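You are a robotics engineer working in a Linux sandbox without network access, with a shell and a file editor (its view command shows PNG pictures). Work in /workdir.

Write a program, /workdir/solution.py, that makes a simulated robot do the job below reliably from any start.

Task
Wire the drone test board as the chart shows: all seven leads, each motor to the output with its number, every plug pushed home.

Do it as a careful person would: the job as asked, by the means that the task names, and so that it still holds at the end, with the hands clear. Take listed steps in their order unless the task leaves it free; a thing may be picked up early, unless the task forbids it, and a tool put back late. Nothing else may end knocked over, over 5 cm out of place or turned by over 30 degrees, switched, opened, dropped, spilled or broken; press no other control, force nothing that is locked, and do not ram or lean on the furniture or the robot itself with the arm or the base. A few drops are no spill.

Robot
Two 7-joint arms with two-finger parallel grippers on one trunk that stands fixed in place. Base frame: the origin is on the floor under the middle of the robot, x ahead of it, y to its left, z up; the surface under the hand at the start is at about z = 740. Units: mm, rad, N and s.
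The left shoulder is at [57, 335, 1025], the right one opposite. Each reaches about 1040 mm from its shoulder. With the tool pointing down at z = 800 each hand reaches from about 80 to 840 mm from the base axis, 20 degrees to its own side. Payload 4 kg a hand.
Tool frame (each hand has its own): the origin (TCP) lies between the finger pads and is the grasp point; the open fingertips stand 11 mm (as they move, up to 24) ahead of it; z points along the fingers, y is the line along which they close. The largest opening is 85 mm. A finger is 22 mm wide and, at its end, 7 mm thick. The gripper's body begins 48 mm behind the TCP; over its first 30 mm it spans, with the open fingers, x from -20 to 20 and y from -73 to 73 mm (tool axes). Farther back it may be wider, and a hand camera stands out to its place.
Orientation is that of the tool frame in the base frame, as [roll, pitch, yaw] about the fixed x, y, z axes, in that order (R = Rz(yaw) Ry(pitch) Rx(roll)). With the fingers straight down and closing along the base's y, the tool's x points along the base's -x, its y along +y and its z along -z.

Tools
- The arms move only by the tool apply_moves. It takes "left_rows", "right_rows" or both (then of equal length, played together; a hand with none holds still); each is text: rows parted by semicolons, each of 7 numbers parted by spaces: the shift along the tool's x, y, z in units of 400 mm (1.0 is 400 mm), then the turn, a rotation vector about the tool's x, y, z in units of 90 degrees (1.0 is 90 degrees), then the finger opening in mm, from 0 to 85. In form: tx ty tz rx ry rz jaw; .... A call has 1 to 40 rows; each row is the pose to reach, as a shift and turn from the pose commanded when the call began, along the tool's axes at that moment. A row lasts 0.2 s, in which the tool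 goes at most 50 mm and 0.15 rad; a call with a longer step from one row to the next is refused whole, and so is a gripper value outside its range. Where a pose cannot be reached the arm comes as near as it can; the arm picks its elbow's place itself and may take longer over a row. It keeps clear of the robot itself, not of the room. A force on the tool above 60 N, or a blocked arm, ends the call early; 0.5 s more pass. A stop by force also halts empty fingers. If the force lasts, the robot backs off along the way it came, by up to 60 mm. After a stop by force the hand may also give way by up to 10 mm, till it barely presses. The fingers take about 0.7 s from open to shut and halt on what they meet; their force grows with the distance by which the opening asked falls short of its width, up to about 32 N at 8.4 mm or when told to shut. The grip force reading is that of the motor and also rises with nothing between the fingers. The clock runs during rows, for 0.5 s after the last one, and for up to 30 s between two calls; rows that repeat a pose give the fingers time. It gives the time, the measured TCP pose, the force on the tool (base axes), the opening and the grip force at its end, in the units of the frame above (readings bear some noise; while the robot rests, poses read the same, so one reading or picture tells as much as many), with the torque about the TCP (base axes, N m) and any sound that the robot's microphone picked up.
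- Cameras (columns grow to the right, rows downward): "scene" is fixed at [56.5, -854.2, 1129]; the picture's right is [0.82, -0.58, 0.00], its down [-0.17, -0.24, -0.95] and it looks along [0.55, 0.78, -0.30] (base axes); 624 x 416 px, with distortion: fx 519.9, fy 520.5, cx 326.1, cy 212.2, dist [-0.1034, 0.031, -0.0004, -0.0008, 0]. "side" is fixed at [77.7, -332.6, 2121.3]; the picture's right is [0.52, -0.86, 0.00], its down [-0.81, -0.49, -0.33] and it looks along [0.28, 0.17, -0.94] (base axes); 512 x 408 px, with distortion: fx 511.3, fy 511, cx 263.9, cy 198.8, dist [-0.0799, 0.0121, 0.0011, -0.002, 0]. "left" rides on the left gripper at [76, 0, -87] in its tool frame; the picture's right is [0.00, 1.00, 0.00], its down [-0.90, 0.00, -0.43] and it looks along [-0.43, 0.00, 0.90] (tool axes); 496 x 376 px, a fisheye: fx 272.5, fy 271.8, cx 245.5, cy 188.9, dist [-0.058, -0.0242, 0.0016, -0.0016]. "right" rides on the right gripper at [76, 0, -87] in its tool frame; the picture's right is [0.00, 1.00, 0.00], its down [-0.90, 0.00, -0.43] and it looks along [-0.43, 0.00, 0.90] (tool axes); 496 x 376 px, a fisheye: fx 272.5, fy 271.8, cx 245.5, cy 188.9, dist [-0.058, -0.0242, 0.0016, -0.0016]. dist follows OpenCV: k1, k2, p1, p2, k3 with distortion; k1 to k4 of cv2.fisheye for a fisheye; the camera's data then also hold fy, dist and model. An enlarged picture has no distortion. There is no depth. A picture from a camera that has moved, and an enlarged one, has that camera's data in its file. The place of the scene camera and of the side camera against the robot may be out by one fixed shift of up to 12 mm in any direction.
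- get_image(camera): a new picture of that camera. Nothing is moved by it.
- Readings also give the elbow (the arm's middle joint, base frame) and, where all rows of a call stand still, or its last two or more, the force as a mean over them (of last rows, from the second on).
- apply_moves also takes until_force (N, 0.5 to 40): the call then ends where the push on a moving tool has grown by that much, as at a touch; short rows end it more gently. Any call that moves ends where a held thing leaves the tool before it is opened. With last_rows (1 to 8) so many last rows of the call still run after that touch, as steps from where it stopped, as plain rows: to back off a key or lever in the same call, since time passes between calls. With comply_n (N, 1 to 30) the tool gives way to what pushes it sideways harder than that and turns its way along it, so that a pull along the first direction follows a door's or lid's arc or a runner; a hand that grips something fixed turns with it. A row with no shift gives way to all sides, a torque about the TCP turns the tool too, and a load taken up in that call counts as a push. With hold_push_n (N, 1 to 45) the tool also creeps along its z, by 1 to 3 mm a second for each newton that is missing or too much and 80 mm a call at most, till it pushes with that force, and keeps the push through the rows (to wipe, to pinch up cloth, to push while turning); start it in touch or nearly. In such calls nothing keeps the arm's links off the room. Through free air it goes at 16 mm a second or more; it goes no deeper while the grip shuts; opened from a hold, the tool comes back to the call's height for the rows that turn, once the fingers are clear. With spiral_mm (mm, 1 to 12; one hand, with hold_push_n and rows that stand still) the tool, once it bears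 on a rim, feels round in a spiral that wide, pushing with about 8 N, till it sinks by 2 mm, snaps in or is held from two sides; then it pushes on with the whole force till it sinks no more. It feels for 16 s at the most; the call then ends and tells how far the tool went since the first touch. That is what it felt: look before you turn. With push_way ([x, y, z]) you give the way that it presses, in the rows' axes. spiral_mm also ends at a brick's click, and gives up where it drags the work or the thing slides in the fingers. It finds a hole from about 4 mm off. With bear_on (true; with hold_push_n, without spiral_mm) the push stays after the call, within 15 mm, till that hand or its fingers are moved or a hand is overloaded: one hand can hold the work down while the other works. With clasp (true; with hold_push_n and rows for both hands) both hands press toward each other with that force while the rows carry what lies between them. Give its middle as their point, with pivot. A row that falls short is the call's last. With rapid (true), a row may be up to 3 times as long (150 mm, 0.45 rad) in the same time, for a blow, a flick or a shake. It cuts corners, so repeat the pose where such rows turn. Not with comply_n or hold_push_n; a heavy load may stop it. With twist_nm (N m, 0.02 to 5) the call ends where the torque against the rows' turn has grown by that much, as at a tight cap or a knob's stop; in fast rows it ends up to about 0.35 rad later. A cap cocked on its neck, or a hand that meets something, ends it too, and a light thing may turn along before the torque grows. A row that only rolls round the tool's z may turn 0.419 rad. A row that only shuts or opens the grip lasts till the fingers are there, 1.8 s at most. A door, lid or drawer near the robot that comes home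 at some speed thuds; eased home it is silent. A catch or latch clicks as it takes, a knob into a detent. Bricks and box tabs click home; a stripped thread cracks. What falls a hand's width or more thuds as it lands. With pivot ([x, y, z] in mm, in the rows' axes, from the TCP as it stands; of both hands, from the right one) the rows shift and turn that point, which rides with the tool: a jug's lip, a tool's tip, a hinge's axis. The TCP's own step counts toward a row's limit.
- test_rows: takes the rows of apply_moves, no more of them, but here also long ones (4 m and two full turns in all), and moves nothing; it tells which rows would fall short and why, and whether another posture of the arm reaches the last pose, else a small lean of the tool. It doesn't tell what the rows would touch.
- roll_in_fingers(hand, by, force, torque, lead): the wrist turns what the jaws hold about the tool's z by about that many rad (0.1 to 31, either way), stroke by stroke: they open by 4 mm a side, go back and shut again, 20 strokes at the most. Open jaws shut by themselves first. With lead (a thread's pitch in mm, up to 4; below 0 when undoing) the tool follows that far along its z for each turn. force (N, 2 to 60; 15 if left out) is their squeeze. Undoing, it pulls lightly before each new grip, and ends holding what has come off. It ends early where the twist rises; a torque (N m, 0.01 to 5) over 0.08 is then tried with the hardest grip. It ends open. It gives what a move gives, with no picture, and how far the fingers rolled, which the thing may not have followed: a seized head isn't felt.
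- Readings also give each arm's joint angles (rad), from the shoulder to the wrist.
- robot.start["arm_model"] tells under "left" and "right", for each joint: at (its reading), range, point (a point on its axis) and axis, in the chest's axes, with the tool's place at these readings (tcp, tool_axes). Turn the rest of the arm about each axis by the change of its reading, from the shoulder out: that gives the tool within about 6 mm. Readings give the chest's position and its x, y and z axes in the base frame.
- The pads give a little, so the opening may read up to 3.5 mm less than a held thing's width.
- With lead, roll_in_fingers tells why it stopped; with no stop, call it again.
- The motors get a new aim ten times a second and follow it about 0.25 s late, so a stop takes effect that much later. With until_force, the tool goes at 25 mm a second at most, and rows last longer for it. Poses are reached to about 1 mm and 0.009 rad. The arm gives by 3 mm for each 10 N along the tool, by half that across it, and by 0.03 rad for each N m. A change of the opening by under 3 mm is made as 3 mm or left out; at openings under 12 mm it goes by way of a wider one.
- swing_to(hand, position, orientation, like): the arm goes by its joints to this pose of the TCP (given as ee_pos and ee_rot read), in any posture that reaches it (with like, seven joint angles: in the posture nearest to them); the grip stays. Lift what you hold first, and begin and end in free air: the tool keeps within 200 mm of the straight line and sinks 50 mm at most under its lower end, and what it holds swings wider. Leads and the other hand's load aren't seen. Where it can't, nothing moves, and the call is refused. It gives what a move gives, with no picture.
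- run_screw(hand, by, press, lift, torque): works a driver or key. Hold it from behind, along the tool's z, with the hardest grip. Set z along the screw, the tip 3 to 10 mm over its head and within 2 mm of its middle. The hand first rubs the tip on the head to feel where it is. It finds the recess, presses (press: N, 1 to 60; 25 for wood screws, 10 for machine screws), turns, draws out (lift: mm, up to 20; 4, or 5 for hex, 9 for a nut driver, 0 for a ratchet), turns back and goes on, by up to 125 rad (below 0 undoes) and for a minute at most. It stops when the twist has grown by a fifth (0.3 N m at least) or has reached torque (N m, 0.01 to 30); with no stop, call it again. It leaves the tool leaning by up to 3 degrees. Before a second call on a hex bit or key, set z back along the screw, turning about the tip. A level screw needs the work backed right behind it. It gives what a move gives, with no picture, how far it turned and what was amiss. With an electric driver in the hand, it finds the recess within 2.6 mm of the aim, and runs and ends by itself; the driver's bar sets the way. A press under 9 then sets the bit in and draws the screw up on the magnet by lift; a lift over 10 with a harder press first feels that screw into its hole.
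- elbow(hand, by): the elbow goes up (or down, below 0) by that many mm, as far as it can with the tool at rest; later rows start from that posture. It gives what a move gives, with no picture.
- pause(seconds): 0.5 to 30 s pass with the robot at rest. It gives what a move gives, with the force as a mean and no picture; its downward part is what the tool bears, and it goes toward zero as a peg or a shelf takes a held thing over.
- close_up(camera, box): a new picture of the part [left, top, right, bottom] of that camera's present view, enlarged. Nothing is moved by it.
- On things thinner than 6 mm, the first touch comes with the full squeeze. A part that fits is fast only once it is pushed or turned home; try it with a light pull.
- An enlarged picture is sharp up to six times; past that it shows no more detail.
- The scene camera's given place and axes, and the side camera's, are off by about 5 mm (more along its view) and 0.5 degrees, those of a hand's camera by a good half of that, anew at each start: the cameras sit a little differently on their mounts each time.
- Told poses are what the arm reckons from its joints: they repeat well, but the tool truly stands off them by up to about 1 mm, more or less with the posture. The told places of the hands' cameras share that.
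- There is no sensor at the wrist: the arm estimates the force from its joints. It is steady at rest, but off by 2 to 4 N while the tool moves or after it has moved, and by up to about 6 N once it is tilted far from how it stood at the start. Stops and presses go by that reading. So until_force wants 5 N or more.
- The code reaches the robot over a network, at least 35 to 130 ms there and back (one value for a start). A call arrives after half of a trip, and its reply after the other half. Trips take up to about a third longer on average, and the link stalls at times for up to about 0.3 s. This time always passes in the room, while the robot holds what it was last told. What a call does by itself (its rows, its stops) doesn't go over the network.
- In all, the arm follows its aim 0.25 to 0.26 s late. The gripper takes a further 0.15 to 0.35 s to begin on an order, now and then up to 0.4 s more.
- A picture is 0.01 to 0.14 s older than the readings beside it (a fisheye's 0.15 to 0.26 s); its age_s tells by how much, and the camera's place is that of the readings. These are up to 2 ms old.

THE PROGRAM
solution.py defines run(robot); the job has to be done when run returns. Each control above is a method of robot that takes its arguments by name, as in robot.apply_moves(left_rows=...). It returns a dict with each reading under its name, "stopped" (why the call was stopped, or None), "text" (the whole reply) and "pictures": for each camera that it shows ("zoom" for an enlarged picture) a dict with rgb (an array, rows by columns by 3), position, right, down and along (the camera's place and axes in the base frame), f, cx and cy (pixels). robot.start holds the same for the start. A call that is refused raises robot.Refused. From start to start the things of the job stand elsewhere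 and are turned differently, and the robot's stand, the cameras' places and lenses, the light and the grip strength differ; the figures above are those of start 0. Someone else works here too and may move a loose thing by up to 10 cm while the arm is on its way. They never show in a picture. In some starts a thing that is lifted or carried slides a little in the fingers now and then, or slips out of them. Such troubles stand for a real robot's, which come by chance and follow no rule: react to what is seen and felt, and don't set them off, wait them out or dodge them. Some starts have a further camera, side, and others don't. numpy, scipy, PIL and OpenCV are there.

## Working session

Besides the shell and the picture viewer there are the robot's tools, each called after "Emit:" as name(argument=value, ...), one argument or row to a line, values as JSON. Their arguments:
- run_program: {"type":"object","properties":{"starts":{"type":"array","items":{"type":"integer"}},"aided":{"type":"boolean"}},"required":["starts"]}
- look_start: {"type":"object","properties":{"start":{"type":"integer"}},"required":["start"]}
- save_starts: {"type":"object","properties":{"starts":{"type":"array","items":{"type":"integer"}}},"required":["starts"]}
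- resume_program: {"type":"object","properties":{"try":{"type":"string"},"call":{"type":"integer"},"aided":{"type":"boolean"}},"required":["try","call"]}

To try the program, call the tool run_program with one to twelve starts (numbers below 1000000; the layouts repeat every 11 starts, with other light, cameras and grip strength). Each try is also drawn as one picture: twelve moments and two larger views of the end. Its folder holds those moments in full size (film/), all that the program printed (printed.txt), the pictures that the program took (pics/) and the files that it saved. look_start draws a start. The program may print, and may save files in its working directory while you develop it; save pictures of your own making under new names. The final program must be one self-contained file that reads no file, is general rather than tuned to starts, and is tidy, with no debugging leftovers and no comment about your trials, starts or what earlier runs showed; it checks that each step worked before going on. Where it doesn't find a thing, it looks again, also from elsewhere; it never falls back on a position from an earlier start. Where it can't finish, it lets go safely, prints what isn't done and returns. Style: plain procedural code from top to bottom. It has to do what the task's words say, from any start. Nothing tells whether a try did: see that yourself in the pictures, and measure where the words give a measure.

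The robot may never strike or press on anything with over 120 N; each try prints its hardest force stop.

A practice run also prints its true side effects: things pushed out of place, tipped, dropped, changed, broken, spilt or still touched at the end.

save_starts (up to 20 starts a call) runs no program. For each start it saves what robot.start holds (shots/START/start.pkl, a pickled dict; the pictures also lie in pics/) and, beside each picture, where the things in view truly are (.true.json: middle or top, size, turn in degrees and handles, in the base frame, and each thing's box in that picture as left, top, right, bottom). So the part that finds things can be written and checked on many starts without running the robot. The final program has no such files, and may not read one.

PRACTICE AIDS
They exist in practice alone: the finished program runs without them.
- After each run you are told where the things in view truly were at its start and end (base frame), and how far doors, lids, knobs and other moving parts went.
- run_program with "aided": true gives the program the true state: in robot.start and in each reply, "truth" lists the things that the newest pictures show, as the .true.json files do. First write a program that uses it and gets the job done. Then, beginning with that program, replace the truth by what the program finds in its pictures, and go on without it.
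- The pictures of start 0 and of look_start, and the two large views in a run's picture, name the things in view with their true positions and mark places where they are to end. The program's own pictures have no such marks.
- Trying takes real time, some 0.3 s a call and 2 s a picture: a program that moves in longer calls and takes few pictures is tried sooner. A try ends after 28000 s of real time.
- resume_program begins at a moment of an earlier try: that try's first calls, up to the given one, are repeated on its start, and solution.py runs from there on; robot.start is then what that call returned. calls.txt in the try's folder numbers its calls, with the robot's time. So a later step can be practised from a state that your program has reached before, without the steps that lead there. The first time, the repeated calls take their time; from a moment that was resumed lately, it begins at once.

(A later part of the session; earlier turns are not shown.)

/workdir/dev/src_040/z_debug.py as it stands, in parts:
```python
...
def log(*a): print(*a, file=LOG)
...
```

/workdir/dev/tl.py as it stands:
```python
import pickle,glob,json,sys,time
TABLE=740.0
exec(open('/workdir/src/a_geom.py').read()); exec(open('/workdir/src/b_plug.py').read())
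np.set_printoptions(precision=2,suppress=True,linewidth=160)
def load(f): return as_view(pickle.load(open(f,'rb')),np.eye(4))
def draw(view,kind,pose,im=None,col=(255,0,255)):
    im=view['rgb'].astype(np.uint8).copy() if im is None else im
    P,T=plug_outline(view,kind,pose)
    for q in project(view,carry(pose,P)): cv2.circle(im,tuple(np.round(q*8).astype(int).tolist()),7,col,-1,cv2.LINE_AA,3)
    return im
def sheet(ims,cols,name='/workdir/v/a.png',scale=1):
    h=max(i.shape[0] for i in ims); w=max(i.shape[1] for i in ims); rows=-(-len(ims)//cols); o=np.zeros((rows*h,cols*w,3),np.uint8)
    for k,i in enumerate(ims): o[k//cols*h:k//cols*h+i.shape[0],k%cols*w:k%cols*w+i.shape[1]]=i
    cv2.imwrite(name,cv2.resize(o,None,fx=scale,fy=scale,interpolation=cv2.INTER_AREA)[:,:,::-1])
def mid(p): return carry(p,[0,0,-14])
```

View /workdir/runs/040_start159/film.png

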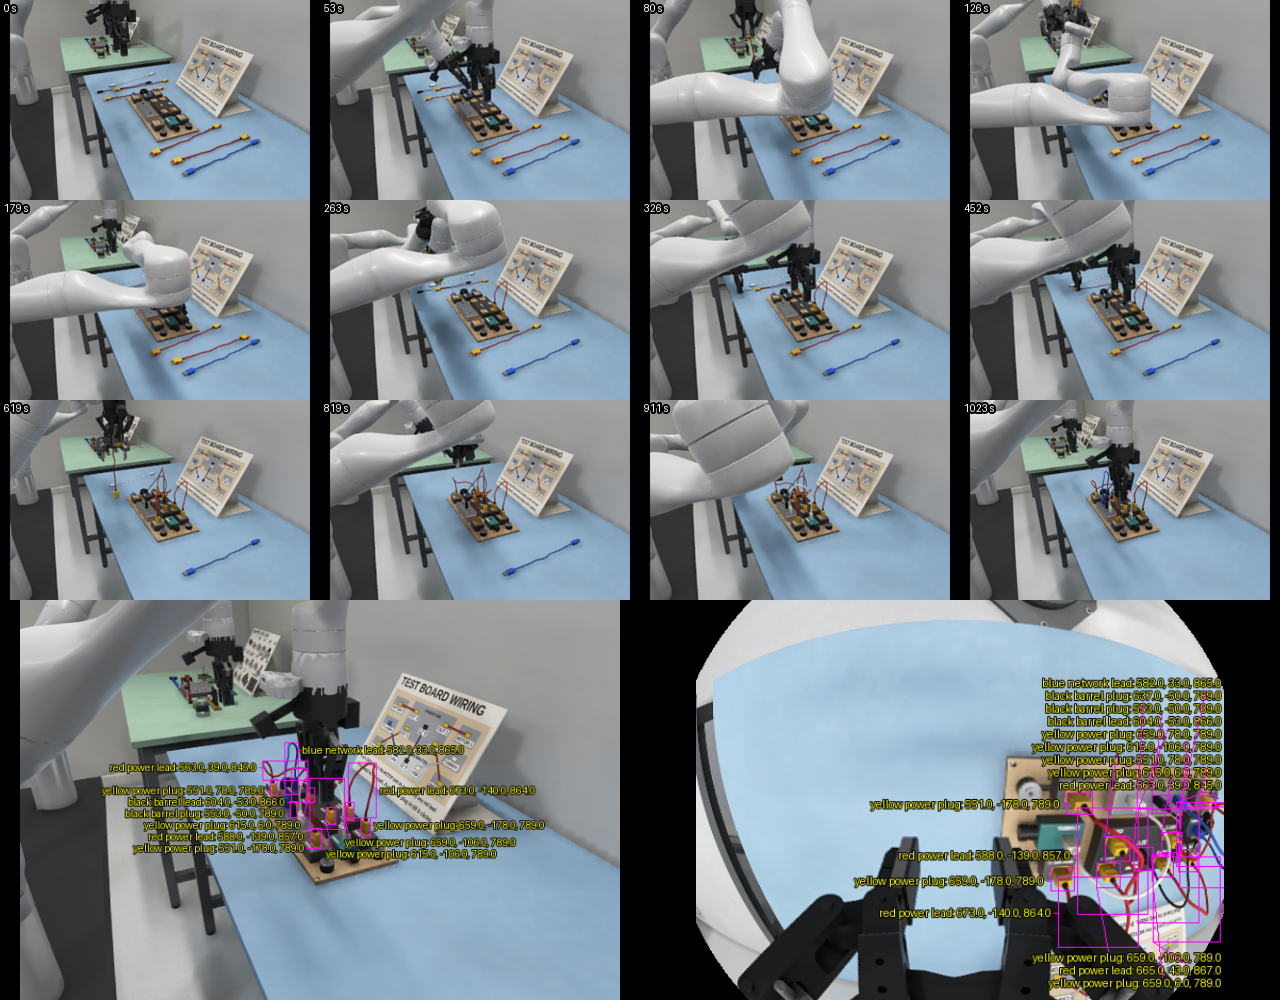

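```bash
cd /workdir; cat dev/L.sh; dev/L.sh 040_151 600 680 190 | head -60; echo ------; dev/L.sh 040_157 440 510 190 | head -60
```

```text
#!/bin/sh
# L.sh run_start from to
grep -v -E "hardest press|stops so far" /workdir/runs/$(echo $1 | sed 's/_/_start/')/log.txt | awk -v a=$2 -v b=$3 '{ if (match($0, /(^  c|c=)[0-9]+/)) { s=substr($0,RSTART,RLENGTH); gsub(/[^0-9]/,"",s); c=s+0 } if (c>=a && c<=b) print }' | sed -E 's/ F=\[[^]]*\]//g; s/ +/ /g; s/\[ /[/g; s/ apply / /; s/\{.hand.: //' | cut -c1-${4:-200}
n155 t=1037.5 c=600 inspect black at [637.4 -50.6 789.9] axis [-0.01 0. -1. ] yaw 0 name=hub 12 V share=0.8
n156 t=1037.5 c=601 inspect black at [553.2 -50.2 790.2] axis [-0. 0.01 -1. ] yaw -1 name=computer 12 V share=0.81
n157 t=1037.5 c=602 inspect red at [615.3 5.6 790.3] axis [-0.01 0.01 -1. ] yaw -0 name=OUT 2 share=0.79
n158 t=1037.5 c=603 inspect blue across at [607.9 77.6 790.4] axis [-0.01 0. -1. ] yaw -90 name=SCANNER share=0.54
 c604 t=1039.7 l [586.3 9.9 1024.9] q=[0.7 -2.3 -1.8 -0.9] sw=53 w=35.0
 c605 t=1041.0 l [579.7 13.7 1084.9] q=[0.5 -2.3 -1.9 -0.8] sw=55 w=35.0
 c606 t=1043.6 l [505.3 310. 964.6] q=[1.6 -2.4 -1.4 -0.7] sw=48 w=35.0
 c607 t=1046.2 r [466.5 -110.8 980.5] q=[2. -1.7 -1.5 -1.8] sw=61 w=28.9
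n159 t=1046.2 c=608 inspect red at [614. -106.1 790.4] axis [-0.03 0. -1. ] yaw 0 name=OUT 4 share=0.78
n160 t=1046.2 c=609 inspect red at [550.1 -177.5 790.2] axis [-0.03 0.02 -1. ] yaw 1 name=MOTOR 4 share=0.68
n161 t=1046.2 c=610 inspect red at [659.1 -106.2 790.5] axis [0.02 -0. -1. ] yaw -0 name=OUT 1 share=0.46
n162 t=1046.2 c=611 inspect white across at [606.5 -177.9 790.4] axis [-0. 0. -1.] yaw -270 name=CAMERA share=0.81
n163 t=1046.2 c=612 inspect black at [637.4 -50.1 789.8] axis [0. 0. -1.] yaw -0 name=hub 12 V share=0.68
n164 t=1046.2 c=613 inspect black at [553.2 -49.9 790.3] axis [-0. 0. -1.] yaw -0 name=computer 12 V share=0.75
n165 t=1046.2 c=614 inspect white at [552.6 -95.9 790.4] axis [-0.01 -0. -1. ] yaw 0 name=USB share=0.66
n166 t=1046.2 c=615 inspect red at [658.4 -177.8 789.9] axis [-0.04 0.01 -1. ] yaw 1 name=MOTOR 1 share=0.63
 c616 t=1051.4 r [603.5 -190.2 1011.9] q=[1.1 -1.9 -1.8 0.6] sw=98 w=28.9
n167 t=1051.4 c=617 inspect red at [615.5 -106.6 790.3] axis [-0.01 -0.02 -1. ] yaw 2 name=OUT 4 share=0.32
n168 t=1051.4 c=618 inspect red at [551.2 -178.3 790.4] axis [-0.04 -0.02 -1. ] yaw -0 name=MOTOR 4 share=0.39
n169 t=1051.4 c=619 inspect red at [659.9 -107.2 790.6] axis [-0.07 -0.05 -1. ] yaw -0 name=OUT 1 share=0.55
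n170 t=1051.4 c=620 inspect white across at [608.1 -178.2 790.4] axis [0.03 0. -1. ] yaw -267 name=CAMERA share=0.32
n171 t=1051.4 c=621 inspect black at [638.9 -50.5 790.1] axis [0. 0.02 -1. ] yaw -0 name=hub 12 V share=0.66
n172 t=1051.4 c=622 inspect black at [552.8 -50.2 790.3] axis [-0. 0.02 -1. ] yaw -1 name=computer 12 V share=0.26
n173 t=1051.4 c=623 inspect white at [553.2 -96.3 790.3] axis [-0. -0.03 -1. ] yaw -0 name=USB share=0.18
n174 t=1051.4 c=624 inspect red at [659.8 -179.1 790.4] axis [-0.06 -0.05 -1. ] yaw -1 name=MOTOR 1 share=0.59
 c625 t=1056.3 r [584.2 -110.4 1026.2] q=[1. -2.1 -1.8 -1. ] sw=74 w=28.9
n175 t=1056.3 c=626 inspect red at [615.6 -106.3 790.3] axis [-0. 0. -1.] yaw 0 name=OUT 4 share=0.89
n176 t=1056.3 c=627 inspect red at [551.4 -178. 790.2] axis [0. 0.01 -1. ] yaw 0 name=MOTOR 4 share=0.83
n177 t=1056.3 c=628 inspect red at [659.6 -106.6 790.4] axis [-0.02 0. -1. ] yaw 0 name=OUT 1 share=0.8
n178 t=1056.3 c=629 inspect white across at [607.6 -178.3 790.7] axis [-0. -0.01 -1. ] yaw 89 name=CAMERA share=0.74
n179 t=1056.3 c=630 inspect black at [638. -50.2 790.1] axis [0. -0. -1.] yaw -0 name=hub 12 V share=0.78
n180 t=1056.3 c=631 inspect black at [553.9 -49.9 790.1] axis [-0. -0.01 -1. ] yaw -0 name=computer 12 V share=0.82
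n181 t=1056.3 c=632 inspect white at [553.7 -96. 790.5] axis [-0. 0. -1.] yaw -0 name=USB share=0.77
n182 t=1056.3 c=633 inspect red at [659.1 -178.3 790.5] axis [-0.02 0.01 -1. ] yaw 0 name=MOTOR 1 share=0.71
 c634 t=1058.3 r [584.2 -110.4 1026.2] q=[1. -2.1 -1.8 -1. ] sw=74 w=35.0
 c635 t=1059.7 r [583.6 -110.9 1086.5] q=[0.8 -2.1 -1.9 -0.9] sw=70 w=35.0
 c636 t=1061.9 r [503.9 -309.8 965.1] q=[1.6 -2.2 -1.6 -0.9] sw=69 w=35.0
real 1577 s
------
n103 t=771.0 c=440 held white across at [465.5 -19.2 824.2] axis [0.01 0.02 -1. ] yaw -249 share=0.82 moved=[-0. 0.8 0.2 -0.3 -0. 0. ] grip=[0.3 0.8 -0.6 -0.3 0. 0. ]
 c441 t=777.0 l [450.6 94.6 946.2] q=[1.9 -2.4 -0.7 0.7] sw=72 w=17.3 | r [473.1 31.1 1182. ] q=[2.1 1.2 -1. 0.3] sw=91 w=10.1
 c442 t=778.3 l [450.7 94.7 946.3] q=[1.9 -2.4 -0.7 0.7] sw=72 w=60.0
 c443 t=779.8 l [449.7 144.2 994.5] q=[1.9 -2.5 -0.9 0.7] sw=78 w=60.0
 c444 t=782.6 l [465.4 107.6 1044.3] q=[1.5 -2.6 -1.3 0.8] sw=74 w=84.7 | r [469.1 20.7 1182. ] q=[2.2 1. -1.8 1.4] sw=99 w=10.1
 c445 t=789.1 pause {'seconds': 6.0} 
n104 t=789.1 c=448 hanging white at [443.2 14.4 897. ] axis [0. 0.42 -0.91] yaw -103 swing=0.0 score=0.76
 c449 t=792.4 elbow 'left', 'by': -51.52074142116813} l [464.7 107.5 1044.7] q=[1.5 -2.4 -1.4 0.7] sw=87 w=84.7
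 c450 t=794.6 l [425.2 108. 1044.2] q=[1.9 -2.4 -1. 0.1] sw=71 w=84.7
n105 t=794.6 c=451 wide None 
n106 t=794.6 c=452 second white at [449.3 36.8 916.3] axis [-0.03 0.06 -1. ] yaw -75 share=0.93
t=794.6 c=452 pose away=14.75 ahead=-3.62 aside=0.89
 c453 t=797.4 elbow 'left', 'by': -62.035025442185805} l [425.6 107.8 1044.4] q=[1.9 -2.1 -1.3 -0.1] sw=89 w=84.7
 c454 t=799.2 l [441.7 67.4 981.5] q=[1.9 -2. -1.2 -0.2] sw=82 w=60.0
n107 t=799.2 c=455 closer white at [449.4 37.5 916.6] axis [-0.03 0.06 -1. ] yaw -75 share=0.92
 c456 t=801.1 l [448.2 43.1 932.5] q=[1.9 -1.9 -1.1 -0.2] sw=80 w=60.0
 c457 t=802.8 l [448.3 43.2 932.7] q=[1.9 -1.9 -1.1 -0.2] sw=80 w=16.7
n108 t=802.8 c=458 held white at [449.9 37.4 915.8] axis [-0.03 0.06 -1. ] yaw -76 share=0.85 moved=[0.1 0.3 0.9 0.1 0.1 0. ] grip=[-0.3 0.3 0.5 0.1 0.1 0. ]
 c459 t=805.3 l [454.7 68.2 956. ] q=[1.9 -2. -1.2 0. ] sw=86 w=16.7 | r [472.4 31.9 1161.8] q=[2.1 1.2 -0.9 0.3] sw=95 w=10.1
 c460 t=806.5 elbow 'right', 'by': 64.8866225872774} r [472.2 32. 1161.9] q=[2.1 1.2 -1.1 0.2] sw=84 w=10.1
 c461 t=811.6 l [459.7 95.2 940.7] q=[1.9 -2. -1.2 0.2] sw=92 w=16.7 | r [461.6 -93.6 940.8] q=[1.8 -2.2 -1. 0.4] sw=76 w=10.1
 c462 t=815.2 l [503.4 87.1 1010.4] q=[1.8 -1.9 -1.2 -1.6] sw=43 w=16.7 | r [512.1 -93.5 1010.8] q=[1.6 -2.3 -1.2 0.5] sw=79 w=10.1
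 c463 t=817.0 elbow 'left', 'by': -110.05352089931698} l [503.4 87.2 1010.1] q=[1.8 -1.6 -1.7 -1.7] sw=72 w=16.7
n109 t=817.0 c=464 held white at [510.4 87.9 994. ] axis [-0. -0. -1.] yaw -0 share=0.82 moved=[0.1 -0. -0. -0. 0.1 0. ] grip=[-0.2 0.3 0.5 0.1 0.2 0. ]
n110 t=817.0 c=465 held white across at [509.9 -87.5 993.1] axis [-0. -0. -1.] yaw -270 share=0.83 moved=[-0. -0.2 1.7 0.3 0. -0. ] grip=[0.3 0.6 1.1 0.1 0. 0. ]
 c466 t=819.3 l [545.8 -96.2 1005.3] q=[1.3 -1.5 -1.7 -1.6] sw=72 w=16.7 | r [529.8 -272.6 1007.1] q=[1.5 -2.4 -1.4 0.8] sw=88 w=10.1
 c467 t=821.0 l [545.8 -96.2 860.5] q=[1.5 -1.4 -1.5 -1.8] sw=72 w=16.7 | r [530.1 -270.1 876.7] q=[1.7 -2.2 -1.2 0.8] sw=87 w=10.1
 c468 t=822.8 l [545.9 -96.7 827.4] q=[1.5 -1.3 -1.5 -1.8] sw=72 w=16.7
n111 t=822.8 c=469 held white at [552.8 -96.1 811.4] axis [-0. 0. -1.] yaw 0 share=0.87 moved=[0.1 -0.2 -0.5 0. 0.1 -0. ] grip=[-0.1 0.1 0. 0.1 0.2 0. ]
n112 t=822.8 c=469 socket USB share=1.0 off=[0.28 0.49 0.45]
 c470 t=824.7 l [546.3 -95.4 817.1] q=[1.5 -1.3 -1.5 -1.9] sw=72 w=16.7
t=824.7 c=470 above tip=[0.47 0.17 1.53]
 c471 t=825.6 l [546.5 -96. 812.7] q=[1.5 -1.3 -1.5 -1.9] sw=72 w=16.7
t=825.6 c=471 push tip=[0.75 -0.34 -2.86] force=[0.6 1.2 7.4] tilt=[0.25 0.25 0.03]
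 c472 t=826.6 l [546.2 -95.8 811. ] q=[1.5 -1.3 -1.5 -1.9] sw=72 w=16.7
t=826.6 c=472 push tip=[0.53 -0.12 -4.54] force=[-0.6 2.4 11. ] tilt=[0.15 0.36 -0.14]
 c473 t=827.5 l [546.7 -96.2 810.1] q=[1.5 -1.3 -1.5 -1.9] sw=72 w=16.7
t=827.5 c=473 push tip=[0.87 -0.38 -5.47] force=[-1.4 2.1 15.7] tilt=[0.1 0.48 -0.06]
 c474 t=828.5 l [546.5 -96. 805.7] q=[1.5 -1.3 -1.5 -1.9] sw=71 w=16.7
 >> heard: snap
t=828.5 c=474 push tip=[0.67 -0.18 -9.87] force=[-1.7 2.7 16.2] tilt=[-0.1 0.25 -0.06]
 c475 t=829.4 l [546.5 -96. 805.8] q=[1.5 -1.3 -1.5 -1.9] sw=71 w=16.7
t=829.4 c=475 eased tip=[0.67 -0.11 -9.77] force=[1.2 0.6 0.4] grip=33.7
 c476 t=830.6 l [546.5 -96. 805.7] q=[1.5 -1.3 -1.5 -1.9] sw=71 w=30.8
 c477 t=832.3 l [476. -97.3 966.1] q=[1.5 -1.5 -1.7 -1.8] sw=71 w=30.8
 c478 t=835.3 l [504.7 310.5 964.8] q=[1.6 -2. -1.7 -1. ] sw=82 w=30.8
t=835.3 c=478 seated USB 
 c479 t=836.9 r [608.1 -183.3 907.2] q=[1.4 -2.2 -1.3 0.8] sw=85 w=10.1
 c480 t=839.0 r [609.6 -184. 828.8] q=[1.4 -2.1 -1.2 0.8] sw=86 w=10.1
n113 t=839.0 c=481 held white across at [607.1 -178.2 810.9] axis [0. -0. -1.] yaw -270 share=0.82 moved=[-0. -0. 0. 0. 0. -0.] grip=[0.2 0.6 1.1 0.1 0. 0. ]
n114 t=839.0 c=481 socket CAMERA share=0.75 off=[-1.07 0.46 0.67]
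 c482 t=840.7 r [608. -183.4 819.4] q=[1.4 -2.1 -1.2 0.8] sw=85 w=10.1
t=840.7 c=482 above tip=[-0.06 -0.41 1.62]
 c483 t=841.6 r [607.6 -183.9 817.9] q=[1.4 -2.1 -1.2 0.8] sw=86 w=10.1
t=841.6 c=483 push tip=[-0.57 -0.8 0.14] force=[-4.9 -3.5 13.9] tilt=[0.01 0.02 -0.04]
 c484 t=858.4 {'hold_push_n': 12, 'spiral_mm': 4} r [604.8 -187.5 813.3] q=[1.5 -2.1 -1.1 0.8] sw=86 w=10.1
 >> the right tool went since the first touch: [-2.3, -3.6, -4.5]
t=858.4 c=484 spiral tip=[-1.22 -1.88 -3.94] force=[11.3 4.8 5. ]
 c485 t=859.3 r [605.9 -186.5 813.3] q=[1.5 -2.1 -1.1 0.9] sw=85 w=10.1
t=859.3 c=485 push tip=[-1.02 -1.79 -4.16] force=[3.6 0.8 13.5] tilt=[-3.79 2.72 1.11]
```

```bash
cd /workdir; dev/L.sh 040_157 485 496 170; echo -----; dev/L.sh 040_151 338 362 150; echo ------; dev/L.sh 040_157 256 280 150
```

```text
 c485 t=859.3 r [605.9 -186.5 813.3] q=[1.5 -2.1 -1.1 0.9] sw=85 w=10.1
t=859.3 c=485 push tip=[-1.02 -1.79 -4.16] force=[3.6 0.8 13.5] tilt=[-3.79 2.72 1.11]
 c486 t=860.3 r [607. -185.7 809.6] q=[1.4 -2.1 -1.1 0.9] sw=85 w=10.1
 >> heard: snap
t=860.3 c=486 push tip=[-0.88 -1.67 -8. ] force=[3.3 0.6 15.6] tilt=[-2.47 1.6 0.26]
 c487 t=861.2 r [607.1 -185.4 809.6] q=[1.4 -2.1 -1.1 0.9] sw=85 w=10.1
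t=861.2 c=487 eased tip=[-0.95 -1.65 -8.05] force=[9. 3.8 6.5] grip=34.6
 c488 t=862.8 r [607.2 -185.4 809.6] q=[1.4 -2.1 -1.1 0.9] sw=85 w=23.9
 c489 t=864.6 r [604.1 -257.1 963.3] q=[1.3 -2.3 -1.4 1. ] sw=86 w=23.9
 c490 t=867.9 r [507.1 -308.8 965.7] q=[1.6 -2.5 -1.3 -0.7] sw=44 w=23.9
t=867.9 c=490 seated CAMERA 
 c491 t=869.7 elbow 'right', 'by': -115.5989966583309} r [507. -308.8 965.4] q=[1.6 -2.1 -1.7 -1. ] sw=79 w=23.9
 c492 t=871.6 l [505.4 309.5 965. ] q=[1.6 -2.1 -1.7 -1. ] sw=81 w=85.1 | r [506.4 -309.6 966.4] q=[1.6 -2.1 -1.7 -1. ] sw=78 w=85.1
n115 t=871.6 c=493 survey None found=[]
n116 t=871.6 c=494 survey None found=[(0.7, 539.0, -417.0), (0.33, 809.0, -377.0)]
 c495 t=874.4 l [505.3 309.5 965.1] q=[1.6 -2. -1.7 -1. ] sw=81 w=85.1 | r [540. -416.7 965.7] q=[1.4 -2. -1.8 -0.7] sw=83 w=34.8
 c496 t=876.4 r [541.5 -416.1 846.4] q=[1.6 -1.8 -1.6 -0.8] sw=83 w=34.8
-----
 c338 t=611.7 l [535. 326.6 964.5] q=[1.5 -2. -1.7 -0.9] sw=82 w=35.7 | r [503.8 -310.4 965.4] q=[1.6 -2. -1.7 -1. ] sw=81 w=85.1
 c339 t=613.7 l [535.9 326.7 846. ] q=[1.7 -1.8 -1.6 -1. ] sw=83 w=35.7
n079 t=613.7 c=340 lying red at [534.8 327.4 746.7] axis [1. 0. -0.06] yaw -180 merits=[1.06 1.02 1.07 0.36 0.41 0.47] edge=False band=-1.06
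t=613.7 c=340 room crowded=0.0 shift=(0, -4)
 c341 t=619.4 l [535. 331.8 809.1] q=[1.7 -1.7 -1.7 1.8] sw=93 w=32.3
 c342 t=621.0 l [534.9 331.6 780.7] q=[1.7 -1.6 -1.7 2.1] sw=94 w=32.3
 c343 t=622.6 {'until_force': 8} l [534.5 332.2 764.9] q=[1.7 -1.6 -1.7 2.1] sw=94 w=32.3
 c344 t=624.5 l [534.4 332. 765.6] q=[1.7 -1.6 -1.7 2.1] sw=94 w=22.0
 >> stopped in row 1 (left hand): the held thing left the tool; the commanded pose is now the measured one
 c345 t=625.1 l [534. 332. 774.3] q=[1.7 -1.6 -1.7 2.1] sw=94 w=22.0
 >> stopped in row 1 (left hand): the held thing left the tool; the commanded pose is now the measured one
t=625.1 c=345 TROUBLE stopped in row 1 (left hand): the held thing left the tool; the commanded pose is now the measured one grip={'left': 'flat', 'ri
 c346 t=626.7 pause {'seconds': 1} 
 c347 t=627.9 r [503.8 -310.4 965.4] q=[1.6 -2. -1.7 -1. ] sw=81 w=85.1
 c348 t=631.5 l [533.2 331.9 1090.4] q=[1.2 -2.3 -1.8 2.5] sw=69 w=21.3
 c349 t=633.1 l [539.6 432.3 1089.7] q=[1.1 -2.2 -1.9 2.7] sw=73 w=21.3
 c350 t=636.3 l [540.3 432.9 1090.6] q=[1.1 -2.4 -1.7 1.4] sw=53 w=21.3
 c351 t=639.9 l [540.5 431. 1089.4] q=[1.1 -2.7 -1.6 -0.1] sw=33 w=21.3
 c352 t=642.2 elbow 'left', 'by': -104.27663342889495} l [540.4 431.1 1089.2] q=[1.1 -2.1 -2. -0.5] sw=79 w=21.3
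 c353 t=646.2 l [449.1 390.7 1090.2] q=[1.5 -2.4 -1.7 1. ] sw=60 w=20.9
 c354 t=650.6 l [444.3 69.6 1084.5] q=[1.3 -2.5 -1.7 0.4] sw=50 w=20.9 | r [463. -108.7 966.4] q=[1.7 -2. -1.6 0.4] sw=115 w=85.1
 c355 t=657.3 pause {'seconds': 6.0} 
n080 t=657.3 c=358 hanging red at [446.7 -32.6 843.4] axis [0.18 -0.74 -0.64] yaw -208 swing=1.01 score=0.61
 c359 t=661.2 elbow 'right', 'by': 110.40771771901812} r [463.2 -108.9 966.6] q=[1.7 -2.2 -1.3 0.6] sw=91 w=85.1
 c360 t=663.4 r [424. -109.9 965.4] q=[2. -2.1 -0.9 -0. ] sw=75 w=85.1
n081 t=663.4 c=361 wide None 
n082 t=663.4 c=362 second red at [444.9 -25.8 837.1] axis [-0. -0.06 -1. ] yaw 89 share=0.86
t=663.4 c=362 pose away=0.97 ahead=-3.48 aside=-0.22
------
n059 t=449.2 c=256 survey None found=[(0.43, 721.0, -260.0), (0.4, 434.0, -297.0), (0.15, 704.0, -62.0)]
 c257 t=451.8 l [525. 252.2 964.8] q=[1.5 -2. -1.7 -1.1] sw=80 w=35.5 | r [507.3 -309.2 966.1] q=[1.6 -2. -1.8 -1. ] sw=83 w=85.1
 c258 t=453.8 l [525.6 251.9 845.3] q=[1.7 -1.9 -1.5 -1.2] sw=80 w=35.5
n060 t=453.8 c=259 lying red at [526.3 253.4 746.7] axis [-0.96 -0.28 0.05] yaw 16 merits=[0.91 0.83 0.84 0.44 0.32 0.35] edge=False band=-1.04
t=453.8 c=259 room crowded=0.04 shift=(-4, 4)
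 c260 t=456.2 l [529.1 258.3 781. ] q=[1.7 -1.8 -1.4 -1.4] sw=78 w=32.5
 c261 t=458.0 {'until_force': 8} l [529.6 257.7 765.5] q=[1.7 -1.8 -1.4 -1.5] sw=77 w=32.5
 c262 t=459.4 l [529.5 257.7 765.8] q=[1.7 -1.8 -1.4 -1.5] sw=78 w=21.3
 c263 t=460.1 l [529.6 257.8 782.8] q=[1.7 -1.8 -1.4 -1.4] sw=78 w=21.7
 >> stopped in row 2 (left hand): the held thing left the tool; the commanded pose is now the measured one
t=460.1 c=263 TROUBLE stopped in row 2 (left hand): the held thing left the tool; the commanded pose is now the measured one grip={'left': 'flat', 'ri
 c264 t=461.6 pause {'seconds': 1} 
 c265 t=462.8 r [507.3 -309. 966. ] q=[1.6 -2. -1.8 -1. ] sw=83 w=85.1
 c266 t=466.3 l [529.8 257.3 1090.4] q=[1.2 -2.3 -1.8 -1.1] sw=66 w=21.3
 c267 t=471.1 l [449.3 389.3 1089.5] q=[1.5 -2.4 -1.7 1. ] sw=62 w=21.3
 c268 t=475.5 l [444.5 70.3 1085.1] q=[1.3 -2.5 -1.7 0.4] sw=52 w=21.3 | r [466.8 -109. 965.3] q=[1.7 -2. -1.6 0.4] sw=116 w=85.1
 c269 t=482.0 pause {'seconds': 6.0} 
n061 t=482.0 c=272 hanging red at [438.2 -5.5 817. ] axis [0.18 -0.74 -0.64] yaw -256 swing=0.0 score=0.66
 c273 t=485.7 elbow 'right', 'by': 112.92287012474877} r [466.4 -108.5 965.8] q=[1.7 -2.2 -1.3 0.6] sw=92 w=85.1
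 c274 t=487.8 r [426.7 -108.4 965.4] q=[2. -2.1 -1. -0. ] sw=76 w=85.1
n062 t=487.8 c=275 wide None 
n063 t=487.8 c=276 second red at [443.1 -22.1 832.2] axis [0. -0.02 -1. ] yaw -267 share=0.79
t=487.8 c=276 pose away=-3.2 ahead=-1.26 aside=0.03
 c277 t=490.7 elbow 'right', 'by': -54.06820634370968} r [426.8 -108.2 965.3] q=[2. -2. -1.1 -0.1] sw=86 w=85.1
 c278 t=492.6 r [447.8 -56. 896.6] q=[1.9 -1.9 -1.1 0.2] sw=89 w=60.4
n064 t=492.6 c=279 closer red at [443.1 -22.9 832.9] axis [0.01 -0.02 -1. ] yaw -267 share=0.78
 c280 t=494.5 r [444.6 -28.2 850.1] q=[1.9 -1.8 -1.1 0.1] sw=87 w=60.4
```

```bash
cd /workdir; python3 - <<'E'
import re,glob,collections
S=collections.defaultdict(list)
for f in sorted(glob.glob('runs/03[6-9]_*/log.txt')+glob.glob('runs/040_*/log.txt')):
    name=None
    for l in open(f):
        m=re.search(r' socket (.*?) share=(\S+) off=\[([^]]*)\]',l)
        if m: name=m.group(1); sh=m.group(2); off=m.group(3)
        m=re.search(r'since the first touch: \[([^]]*)\]',l)
        if m:
            v=[float(x) for x in m.group(1).split(',')]
            if (v[0]**2+v[1]**2)**.5>1.5: S[name].append((f[5:8]+'_'+f[14:17],v,sh,' '.join(off.split())))
for k,v in S.items():
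    print(k)
    for x in v: print('   ',x)
E
```

```text
OUT 1
    ('036_110', [-2.6, 0.6, -3.2], '0.97', '0.23 0.49 -0.')
    ('036_111', [-1.9, 1.5, -3.5], '0.92', '0.58 0.61 0.24')
    ('036_117', [-1.4, 1.8, -3.6], '0.97', '0.93 0.04 0.66')
    ('036_119', [-2.5, 2.5, -3.8], '0.98', '0.04 0.03 -0.19')
    ('036_120', [-2.2, 0.9, -3.4], '0.88', '0.92 -0.11 1.03')
    ('037_123', [-3.2, 1.8, -3.8], '0.93', '0.33 0.49 0.22')
    ('037_126', [-3.7, 1.3, -4.7], '1.0', '1. 0.28 0.67')
    ('038_133', [-1.4, 1.0, -3.6], '0.87', '0.08 0.25 0.17')
    ('038_135', [-2.6, 0.7, -3.3], '0.97', '0.66 0.59 0.12')
    ('038_136', [-2.7, 1.0, -3.9], '0.98', '0.41 0.13 0.26')
    ('039_139', [-4.4, 2.7, -4.0], '0.98', '0.21 -0. -0.11')
    ('039_143', [-2.6, 1.4, -3.6], '0.98', '0.41 0.33 0.09')
    ('039_144', [-3.1, 1.4, -3.8], '0.98', '0.42 0.77 0.07')
    ('040_149', [-2.1, 1.9, -3.7], '1.0', '0.68 -0.2 0.28')
MOTOR 1
    ('036_110', [-1.7, 1.0, -2.3], '0.93', '0.04 0.09 -0.56')
    ('036_110', [-3.1, -1.4, -5.1], '0.95', '0.12 0.23 -0.46')
    ('036_110', [-2.1, -1.0, -2.3], '0.93', '0.18 0.1 -0.36')
    ('036_110', [-3.5, -3.4, -5.0], '0.97', '0.03 0.21 -0.67')
    ('036_113', [1.3, 0.8, -0.5], '0.9', '-0.04 0.29 -0.4')
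    ('036_114', [-2.1, -0.3, -1.7], '0.98', '0.43 0.33 -0.13')
    ('036_115', [-1.8, -0.9, -2.5], '1.0', '0.52 0.74 0.06')
    ('036_118', [-3.2, -2.0, -5.0], '0.98', '0.4 0.17 -0.05')
    ('036_119', [-2.7, -1.4, -1.9], '0.95', '0.04 0.11 -0.33')
    ('036_120', [-7.2, 0.9, -2.4], '0.97', '0.53 0.44 0.33')
    ('036_120', [-7.6, 1.1, -2.0], '1.0', '0.64 0.22 0.48')
    ('036_120', [-6.6, 0.4, -2.8], '0.95', '0.65 0.36 0.45')
    ('036_120', [-7.1, 0.9, -1.9], '0.97', '0.63 0.46 0.33')
    ('037_122', [-2.5, -0.6, -2.6], '0.95', '0.16 0.28 -0.15')
    ('037_124', [-1.5, -0.4, -2.3], '0.9', '0.23 0.12 -0.12')
    ('039_138', [-1.8, -0.5, -2.4], '0.98', '0.27 0.43 -0.25')
    ('039_143', [-2.6, -1.4, -2.5], '0.95', '0.37 0.01 0.09')
    ('039_148', [1.3, 1.0, -1.8], '0.88', '0.56 0.07 0.41')
    ('040_153', [-2.1, -0.7, -2.8], '0.98', '0.12 -0.02 -0.27')
    ('040_158', [-0.4, -1.6, -3.9], '0.97', '0.45 0.45 -0.01')
OUT 3
    ('036_110', [-4.3, 0.4, -4.4], '0.92', '0.31 0.02 0.09')
    ('036_110', [-3.1, -3.8, -4.8], '0.98', '0.12 0.19 -0.5')
    ('036_110', [-1.5, 0.7, -4.5], '0.95', '0.28 0.19 -0.28')
    ('036_110', [-3.6, -4.8, -4.4], '0.88', '0.2 0.22 -0.25')
    ('036_110', [-3.3, -3.7, -5.2], '0.97', '0.17 0.29 -0.41')
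    ('036_114', [-2.1, -0.6, -2.5], '0.98', '0.06 0.53 -0.21')
    ('036_117', [-2.7, -2.2, -3.6], '0.88', '0.16 0.85 0.31')
    ('036_118', [-1.4, -1.1, -4.7], '0.93', '0.41 0.26 0.29')
    ('036_119', [-1.6, -0.7, -4.4], '0.9', '0.47 0.26 0.25')
    ('036_120', [-2.8, -1.6, -2.9], '0.97', '0.25 -0.24 0.03')
    ('038_129', [-1.6, -1.3, -3.5], '0.92', '0.47 0.11 0.2')
    ('038_133', [-2.0, -1.2, -3.2], '0.97', '0.51 0.08 -0.05')
    ('039_143', [-0.8, -2.8, -3.7], '0.93', '0.45 0.12 0.26')
    ('039_144', [-2.7, -1.2, -3.3], '0.97', '0.3 0.64 -0.18')
    ('039_145', [-2.7, -1.5, -3.2], '0.88', '0.54 0.36 0.52')
    ('039_146', [-2.4, -2.5, -4.1], '0.88', '0.23 -0.08 0.67')
    ('039_148', [-1.3, -1.1, -4.7], '0.85', '0.34 -0.01 0.17')
    ('040_153', [-1.6, -0.1, -3.9], '0.98', '0.1 -0.02 -0.18')
    ('040_154', [-1.6, -0.9, -2.7], '0.9', '0.48 -0.04 0.47')
    ('040_155', [-1.9, -1.3, -3.4], '0.9', '0.52 -0.18 0.32')
    ('040_156', [-2.8, -0.4, -1.7], '0.85', '0.04 0.53 -0.25')
hub 12 V
    ('036_110', [-4.4, -2.2, -5.2], '0.94', '-0.15 0.34 0.12')
    ('036_114', [-1.6, -2.0, -2.5], '1.0', '-0.03 0.56 0.24')
MOTOR 4
    ('036_110', [-2.9, -2.2, -1.5], '0.97', '0.16 0.02 -0.41')
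    ('036_117', [-1.6, -1.2, -2.2], '1.0', '0.24 0.55 0.11')
    ('036_118', [-3.3, -1.3, -1.9], '0.98', '0.25 0.19 -0.21')
    ('036_119', [-3.1, -3.2, -4.9], '1.0', '-0.02 0.65 -0.27')
    ('037_124', [-1.6, -0.7, -1.4], '1.0', '0.14 0.44 -0.41')
    ('038_128', [-2.0, -0.4, -2.6], '1.0', '0.4 0.32 -0.2')
    ('038_134', [-2.0, -1.3, -2.0], '1.0', '0.87 -0.24 0.8')
    ('038_136', [-2.2, -2.5, -2.6], '1.0', '0.48 0.16 0.14')
    ('040_154', [-1.7, -1.2, -2.4], '1.0', '0.51 0.03 0.82')
    ('040_159', [-2.9, -1.1, -2.6], '0.97', '0.27 0.09 0.11')
MOTOR 2
    ('036_111', [-2.1, 1.2, -1.8], '0.88', '0.63 0.42 0.11')
    ('036_116', [-3.4, 1.1, -4.9], '0.92', '0.65 0.05 0.05')
    ('037_122', [-2.1, 1.3, -2.6], '0.93', '0.65 0.28 0.25')
    ('037_124', [-2.6, 1.1, -2.2], '0.98', '0.63 1. 0.28')
    ('037_125', [-2.8, 1.4, -2.2], '0.95', '-0.67 0.06 -0.49')
    ('037_126', [-2.3, 2.0, -2.7], '1.0', '0.91 0.45 0.6')
    ('038_128', [-2.1, 1.1, -2.2], '0.98', '0.63 0.16 0.31')
    ('038_134', [-2.9, 1.5, -1.8], '0.92', '0.7 0.22 0.37')
    ('038_135', [-1.3, 1.0, -1.5], '0.97', '0.31 0.65 -0.34')
    ('039_139', [-3.0, 2.0, -2.5], '0.98', '0.48 0.05 0.31')
    ('039_141', [-2.5, 2.5, -1.8], '0.88', '0.01 0.38 -0.01')
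    ('039_145', [-2.9, 0.9, -2.1], '0.87', '0.23 0.62 -0.01')
    ('040_151', [-2.6, 0.6, -1.4], '0.98', '0.02 -0.11 0.02')
    ('040_152', [-1.5, 1.0, -3.8], '0.92', '0.1 0.23 -0.07')
    ('040_156', [-1.9, 2.3, -2.2], '0.87', '0.44 0.36 0.3')
MOTOR 3
    ('036_113', [-2.2, 1.2, -3.6], '0.88', '0.28 0.56 0.13')
    ('037_124', [-2.9, 1.2, -2.7], '0.97', '0.27 0.81 -0.19')
    ('037_126', [-2.0, 0.6, -3.8], '1.0', '0.91 0.19 0.58')
    ('038_127', [-3.1, 0.6, -3.1], '0.93', '0.25 -0.06 0.02')
    ('038_135', [-2.9, 1.4, -2.8], '0.97', '0.42 0.53 -0.22')
    ('039_140', [-3.6, 1.5, -4.0], '0.97', '0.4 0.45 0.15')
    ('039_142', [-4.2, 0.7, -3.2], '0.93', '-0.05 0.78 -0.08')
    ('039_143', [-2.4, 0.4, -2.7], '1.0', '0.22 0.29 -0.41')
    ('039_148', [-2.1, 1.2, -2.6], '0.98', '0.46 0.22 -0.02')
    ('040_151', [-3.2, 0.8, -2.4], '0.93', '0.11 0.42 0.32')
    ('040_153', [-4.2, 1.1, -4.8], '0.92', '-0.1 0.37 -0.23')
USB
    ('036_113', [-1.8, 1.6, -2.6], '1.0', '0.25 0.63 0.43')
    ('036_116', [-1.9, 0.0, -3.0], '1.0', '0.13 -0.03 0.62')
    ('037_121', [-2.2, 1.5, -3.0], '1.0', '0.24 -0.17 0.69')
    ('037_125', [-3.7, 3.4, -3.4], '1.0', '0.3 0.43 0.79')
    ('039_146', [-3.3, 1.9, -3.1], '1.0', '0.21 0.67 0.59')
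    ('040_149', [-2.4, 1.6, -2.9], '1.0', '0.2 -0.12 0.61')
OUT 2
    ('036_114', [-2.0, -1.0, -4.4], '0.9', '0.22 0.2 -0.24')
    ('036_115', [-1.8, -0.2, -2.4], '0.88', '0.02 0.31 -0.14')
    ('036_117', [-1.7, -2.6, -3.1], '0.88', '0.09 0.55 0.13')
    ('038_129', [-1.7, -1.3, -2.5], '0.88', '0.36 0.13 0.06')
    ('038_131', [-1.7, -1.6, -2.8], '0.88', '0.39 0.14 0.36')
    ('039_141', [-2.3, -1.2, -3.0], '0.87', '0.27 0.08 -0.11')
    ('039_143', [-3.2, -3.8, -3.9], '0.98', '0.38 -0.16 -0.17')
    ('039_148', [-2.7, -0.6, -4.3], '0.92', '0.3 -0.01 0.07')
    ('040_152', [-2.0, -1.8, -2.3], '0.93', '0.29 -0.5 0.37')
    ('040_153', [-2.3, -1.4, -2.7], '0.93', '0. -0.06 -0.18')
    ('040_156', [-1.5, -1.1, -3.0], '0.88', '0.23 0.52 -0.15')
    ('040_157', [-2.0, -0.9, -3.3], '0.88', '0.08 0.08 0.4')
    ('040_159', [-2.0, -0.9, -2.3], '0.9', '0.34 -0.03 0.25')
CAMERA
    ('036_114', [-2.2, -0.6, -1.6], '1.0', '1.23 -0.21 -0.07')
    ('036_119', [-2.0, -0.1, -0.9], '1.0', '0.35 -0.26 -0.42')
    ('036_119', [-2.4, -1.4, -2.0], '1.0', '0.38 -0.29 -0.42')
    ('036_119', [-2.9, -2.1, -1.3], '1.0', '0.52 -0.33 -0.5')
    ('036_120', [1.2, 2.3, -4.0], '1.0', '-0.35 0.39 0.79')
    ('038_127', [-2.6, -1.5, -2.4], '1.0', '-0.59 0.67 1.04')
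    ('038_129', [-1.2, -1.1, -1.9], '1.0', '0.05 -0.05 -0.06')
    ('038_132', [-1.1, -2.4, -4.1], '1.0', '0.83 -0.03 0.36')
    ('038_133', [-1.9, -2.5, -4.6], '1.0', '-0.64 -0.51 -0.38')
    ('038_134', [-1.8, -1.5, -1.6], '1.0', '-0.86 0.77 1.23')
    ('039_137', [-2.0, -2.8, -4.3], '1.0', '-0.42 -0.13 -0.16')
    ('039_145', [-1.4, -1.1, -2.3], '1.0', '-0.91 -0.19 -0.28')
    ('039_147', [-2.6, 0.3, -5.3], '0.43', '-0.23 0. 0.11')
    ('040_157', [-2.3, -3.6, -4.5], '0.75', '-1.07 0.46 0.67')
    ('040_158', [-1.9, -0.9, -2.5], '1.0', '0.48 -0.09 0.16')
OUT 4
    ('036_116', [-2.2, 0.7, -3.2], '0.93', '0.64 -0.29 0.27')
    ('036_118', [-2.1, 1.3, -3.4], '0.97', '0.23 0.36 -0.01')
    ('037_121', [1.8, 0.7, -4.8], '1.0', '0.49 -0. 0.45')
    ('037_126', [-1.2, 1.0, -3.4], '1.0', '0.88 0.25 0.56')
    ('038_128', [-2.1, 0.6, -2.2], '1.0', '0.44 -0.08 -0.11')
    ('038_135', [-2.6, 1.3, -3.6], '0.98', '0.54 0.67 -0.02')
    ('039_141', [-3.7, 2.7, -3.9], '0.9', '-0. 0.41 -0.07')
    ('039_142', [-4.1, 1.6, -3.5], '1.0', '0.33 0.62 0.27')
    ('039_143', [-3.0, 1.5, -3.9], '1.0', '0.56 0.45 0.05')
    ('039_145', [-2.7, 1.2, -3.2], '1.0', '0.62 0.46 0.17')
    ('040_149', [-4.0, 2.2, -3.4], '1.0', '0.55 -0.02 0.19')
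    ('040_157', [-2.2, 1.7, -3.8], '1.0', '0.41 0.62 0.05')
LAN
    ('036_118', [-1.4, -1.1, -6.2], '1.0', '-0.07 0.15 0.31')
computer 12 V
    ('039_138', [-1.5, 1.5, -2.1], '1.0', '-0.11 0.21 0.23')
SCANNER
    ('039_142', [-2.0, 0.5, -6.6], '0.55', '-0.68 0.16 -0.08')
    ('040_159', [-0.7, -1.5, -7.9], '0.89', '-0.35 0.03 0.28')
```

```bash
cd /workdir; grep -h "inspect white" runs/040_start157/log.txt | cut -c1-150; cat dev/depth.py; python3 dev/depth.py runs/040_*/log.txt | cut -c1-220; cat dev/notes.py | head -40
```

```text
n158 t=1015.4 c=599 inspect white across at [ 605.9 -178.5  790.9] axis [-0.    0.04 -1.  ] yaw -269 name=CAMERA share=0.78
n163 t=1015.4 c=604 inspect white at [552.3 -95.8 790.1] axis [-0.02 -0.01 -1.  ] yaw 1 name=USB share=0.59
n166 t=1020.1 c=608 inspect white across at [ 605.6 -178.4  790.3] axis [ 0.    0.04 -1.  ] yaw -270 name=CAMERA share=0.68
n171 t=1020.1 c=613 inspect white at [551.5 -95.7 790.4] axis [ 0.    0.01 -1.  ] yaw -0 name=USB share=0.74
n174 t=1024.7 c=617 inspect white across at [ 606.6 -178.6  791. ] axis [-0.01  0.04 -1.  ] yaw 89 name=CAMERA share=0.89
n179 t=1024.7 c=622 inspect white at [552.6 -95.9 790.4] axis [-0. -0. -1.] yaw -0 name=USB share=0.82
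import sys,re,numpy as np
NOSE={'red':9.7,'black':9.5,'white':9.0,'blue':13.5}; D={}
for f in sys.argv[1:]:
    kind=None
    for l in open(f):
        m=re.search(r' held (red|black|white|blue)( across)?',l)
        if m: kind=m.group(1); k2=m.group(0)[6:]
        m=re.search(r'eased tip=\[([^]]*)\]',l)
        if m: D.setdefault(k2,[]).append(float(m.group(1).split()[2])+NOSE[kind])
for k,v in D.items(): v=np.sort(v); print(k,len(v),'median %.1f'%np.median(v),'low',v[:3].round(1),'high',v[-8:].round(1))
red 88 median -0.2 low [-1.3 -0.9 -0.8] high [0.2 0.2 0.2 0.2 0.2 0.2 0.3 1. ]
black 22 median -0.9 low [-1.7 -1.5 -1.4] high [-0.8 -0.7 -0.6 -0.6 -0.5 -0.5 -0.4 -0.4]
white 11 median -0.7 low [-1.  -0.8 -0.8] high [-0.8 -0.7 -0.7 -0.6 -0.5 -0.3 -0.3 -0.1]
white across 11 median 0.1 low [-1.1 -0.9 -0.5] high [-0.3 -0.1  0.1  0.3  0.4  0.5  0.6  0.9]
blue 11 median 0.3 low [-0.8 -0.5 -0.3] high [-0.2 -0.   0.3  0.4  0.4  0.5  0.6  1.2]
blue across 11 median 0.0 low [-1.5 -0.9 -0.3] high [-0.2 -0.1  0.   0.2  0.2  0.2  0.3  1.1]
exec(open('/workdir/dev/tl.py').read()); exec(open('/workdir/src/c_board.py').read())
def loadn(f):
    d=pickle.load(open(f,'rb')); d['view']['rgb']=cv2.imdecode(d['view']['rgb'],1).astype(np.float32); return d
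def picture(f):
    d=loadn(f); v=d['view']; im=v['rgb'].astype(np.uint8).copy()
    if d['pose'] is not None:
        if d['kind'] in PLUGS: draw(v,d['kind'],d['pose'],im)
        else:
            for q in project(v,carry(d['pose'],socket_outlines([d['kind']])[0])): cv2.circle(im,tuple(np.round(q*8).astype(int).tolist()),7,(0,255,255),-1,cv2.LINE_AA,3)
    cv2.putText(im,f.split('/')[-2][:3]+f.split('/')[-2][9:]+' '+f.split('/')[-1][:-4],(4,18),0,0.6,(255,0,0),2); return im
if __name__=='__main__':
    cols,scale=int(sys.argv[1]),float(sys.argv[2]); F=[]
    for a in sys.argv[3:]:
        run,ns=a.split(':'); run=run.replace('_','_start')
        for n in ns.split(','): F+=glob.glob('/workdir/runs/%s/n%03d_*.pkl'%(run,int(n)))
    sheet([picture(f) for f in F],cols,scale=scale)
```

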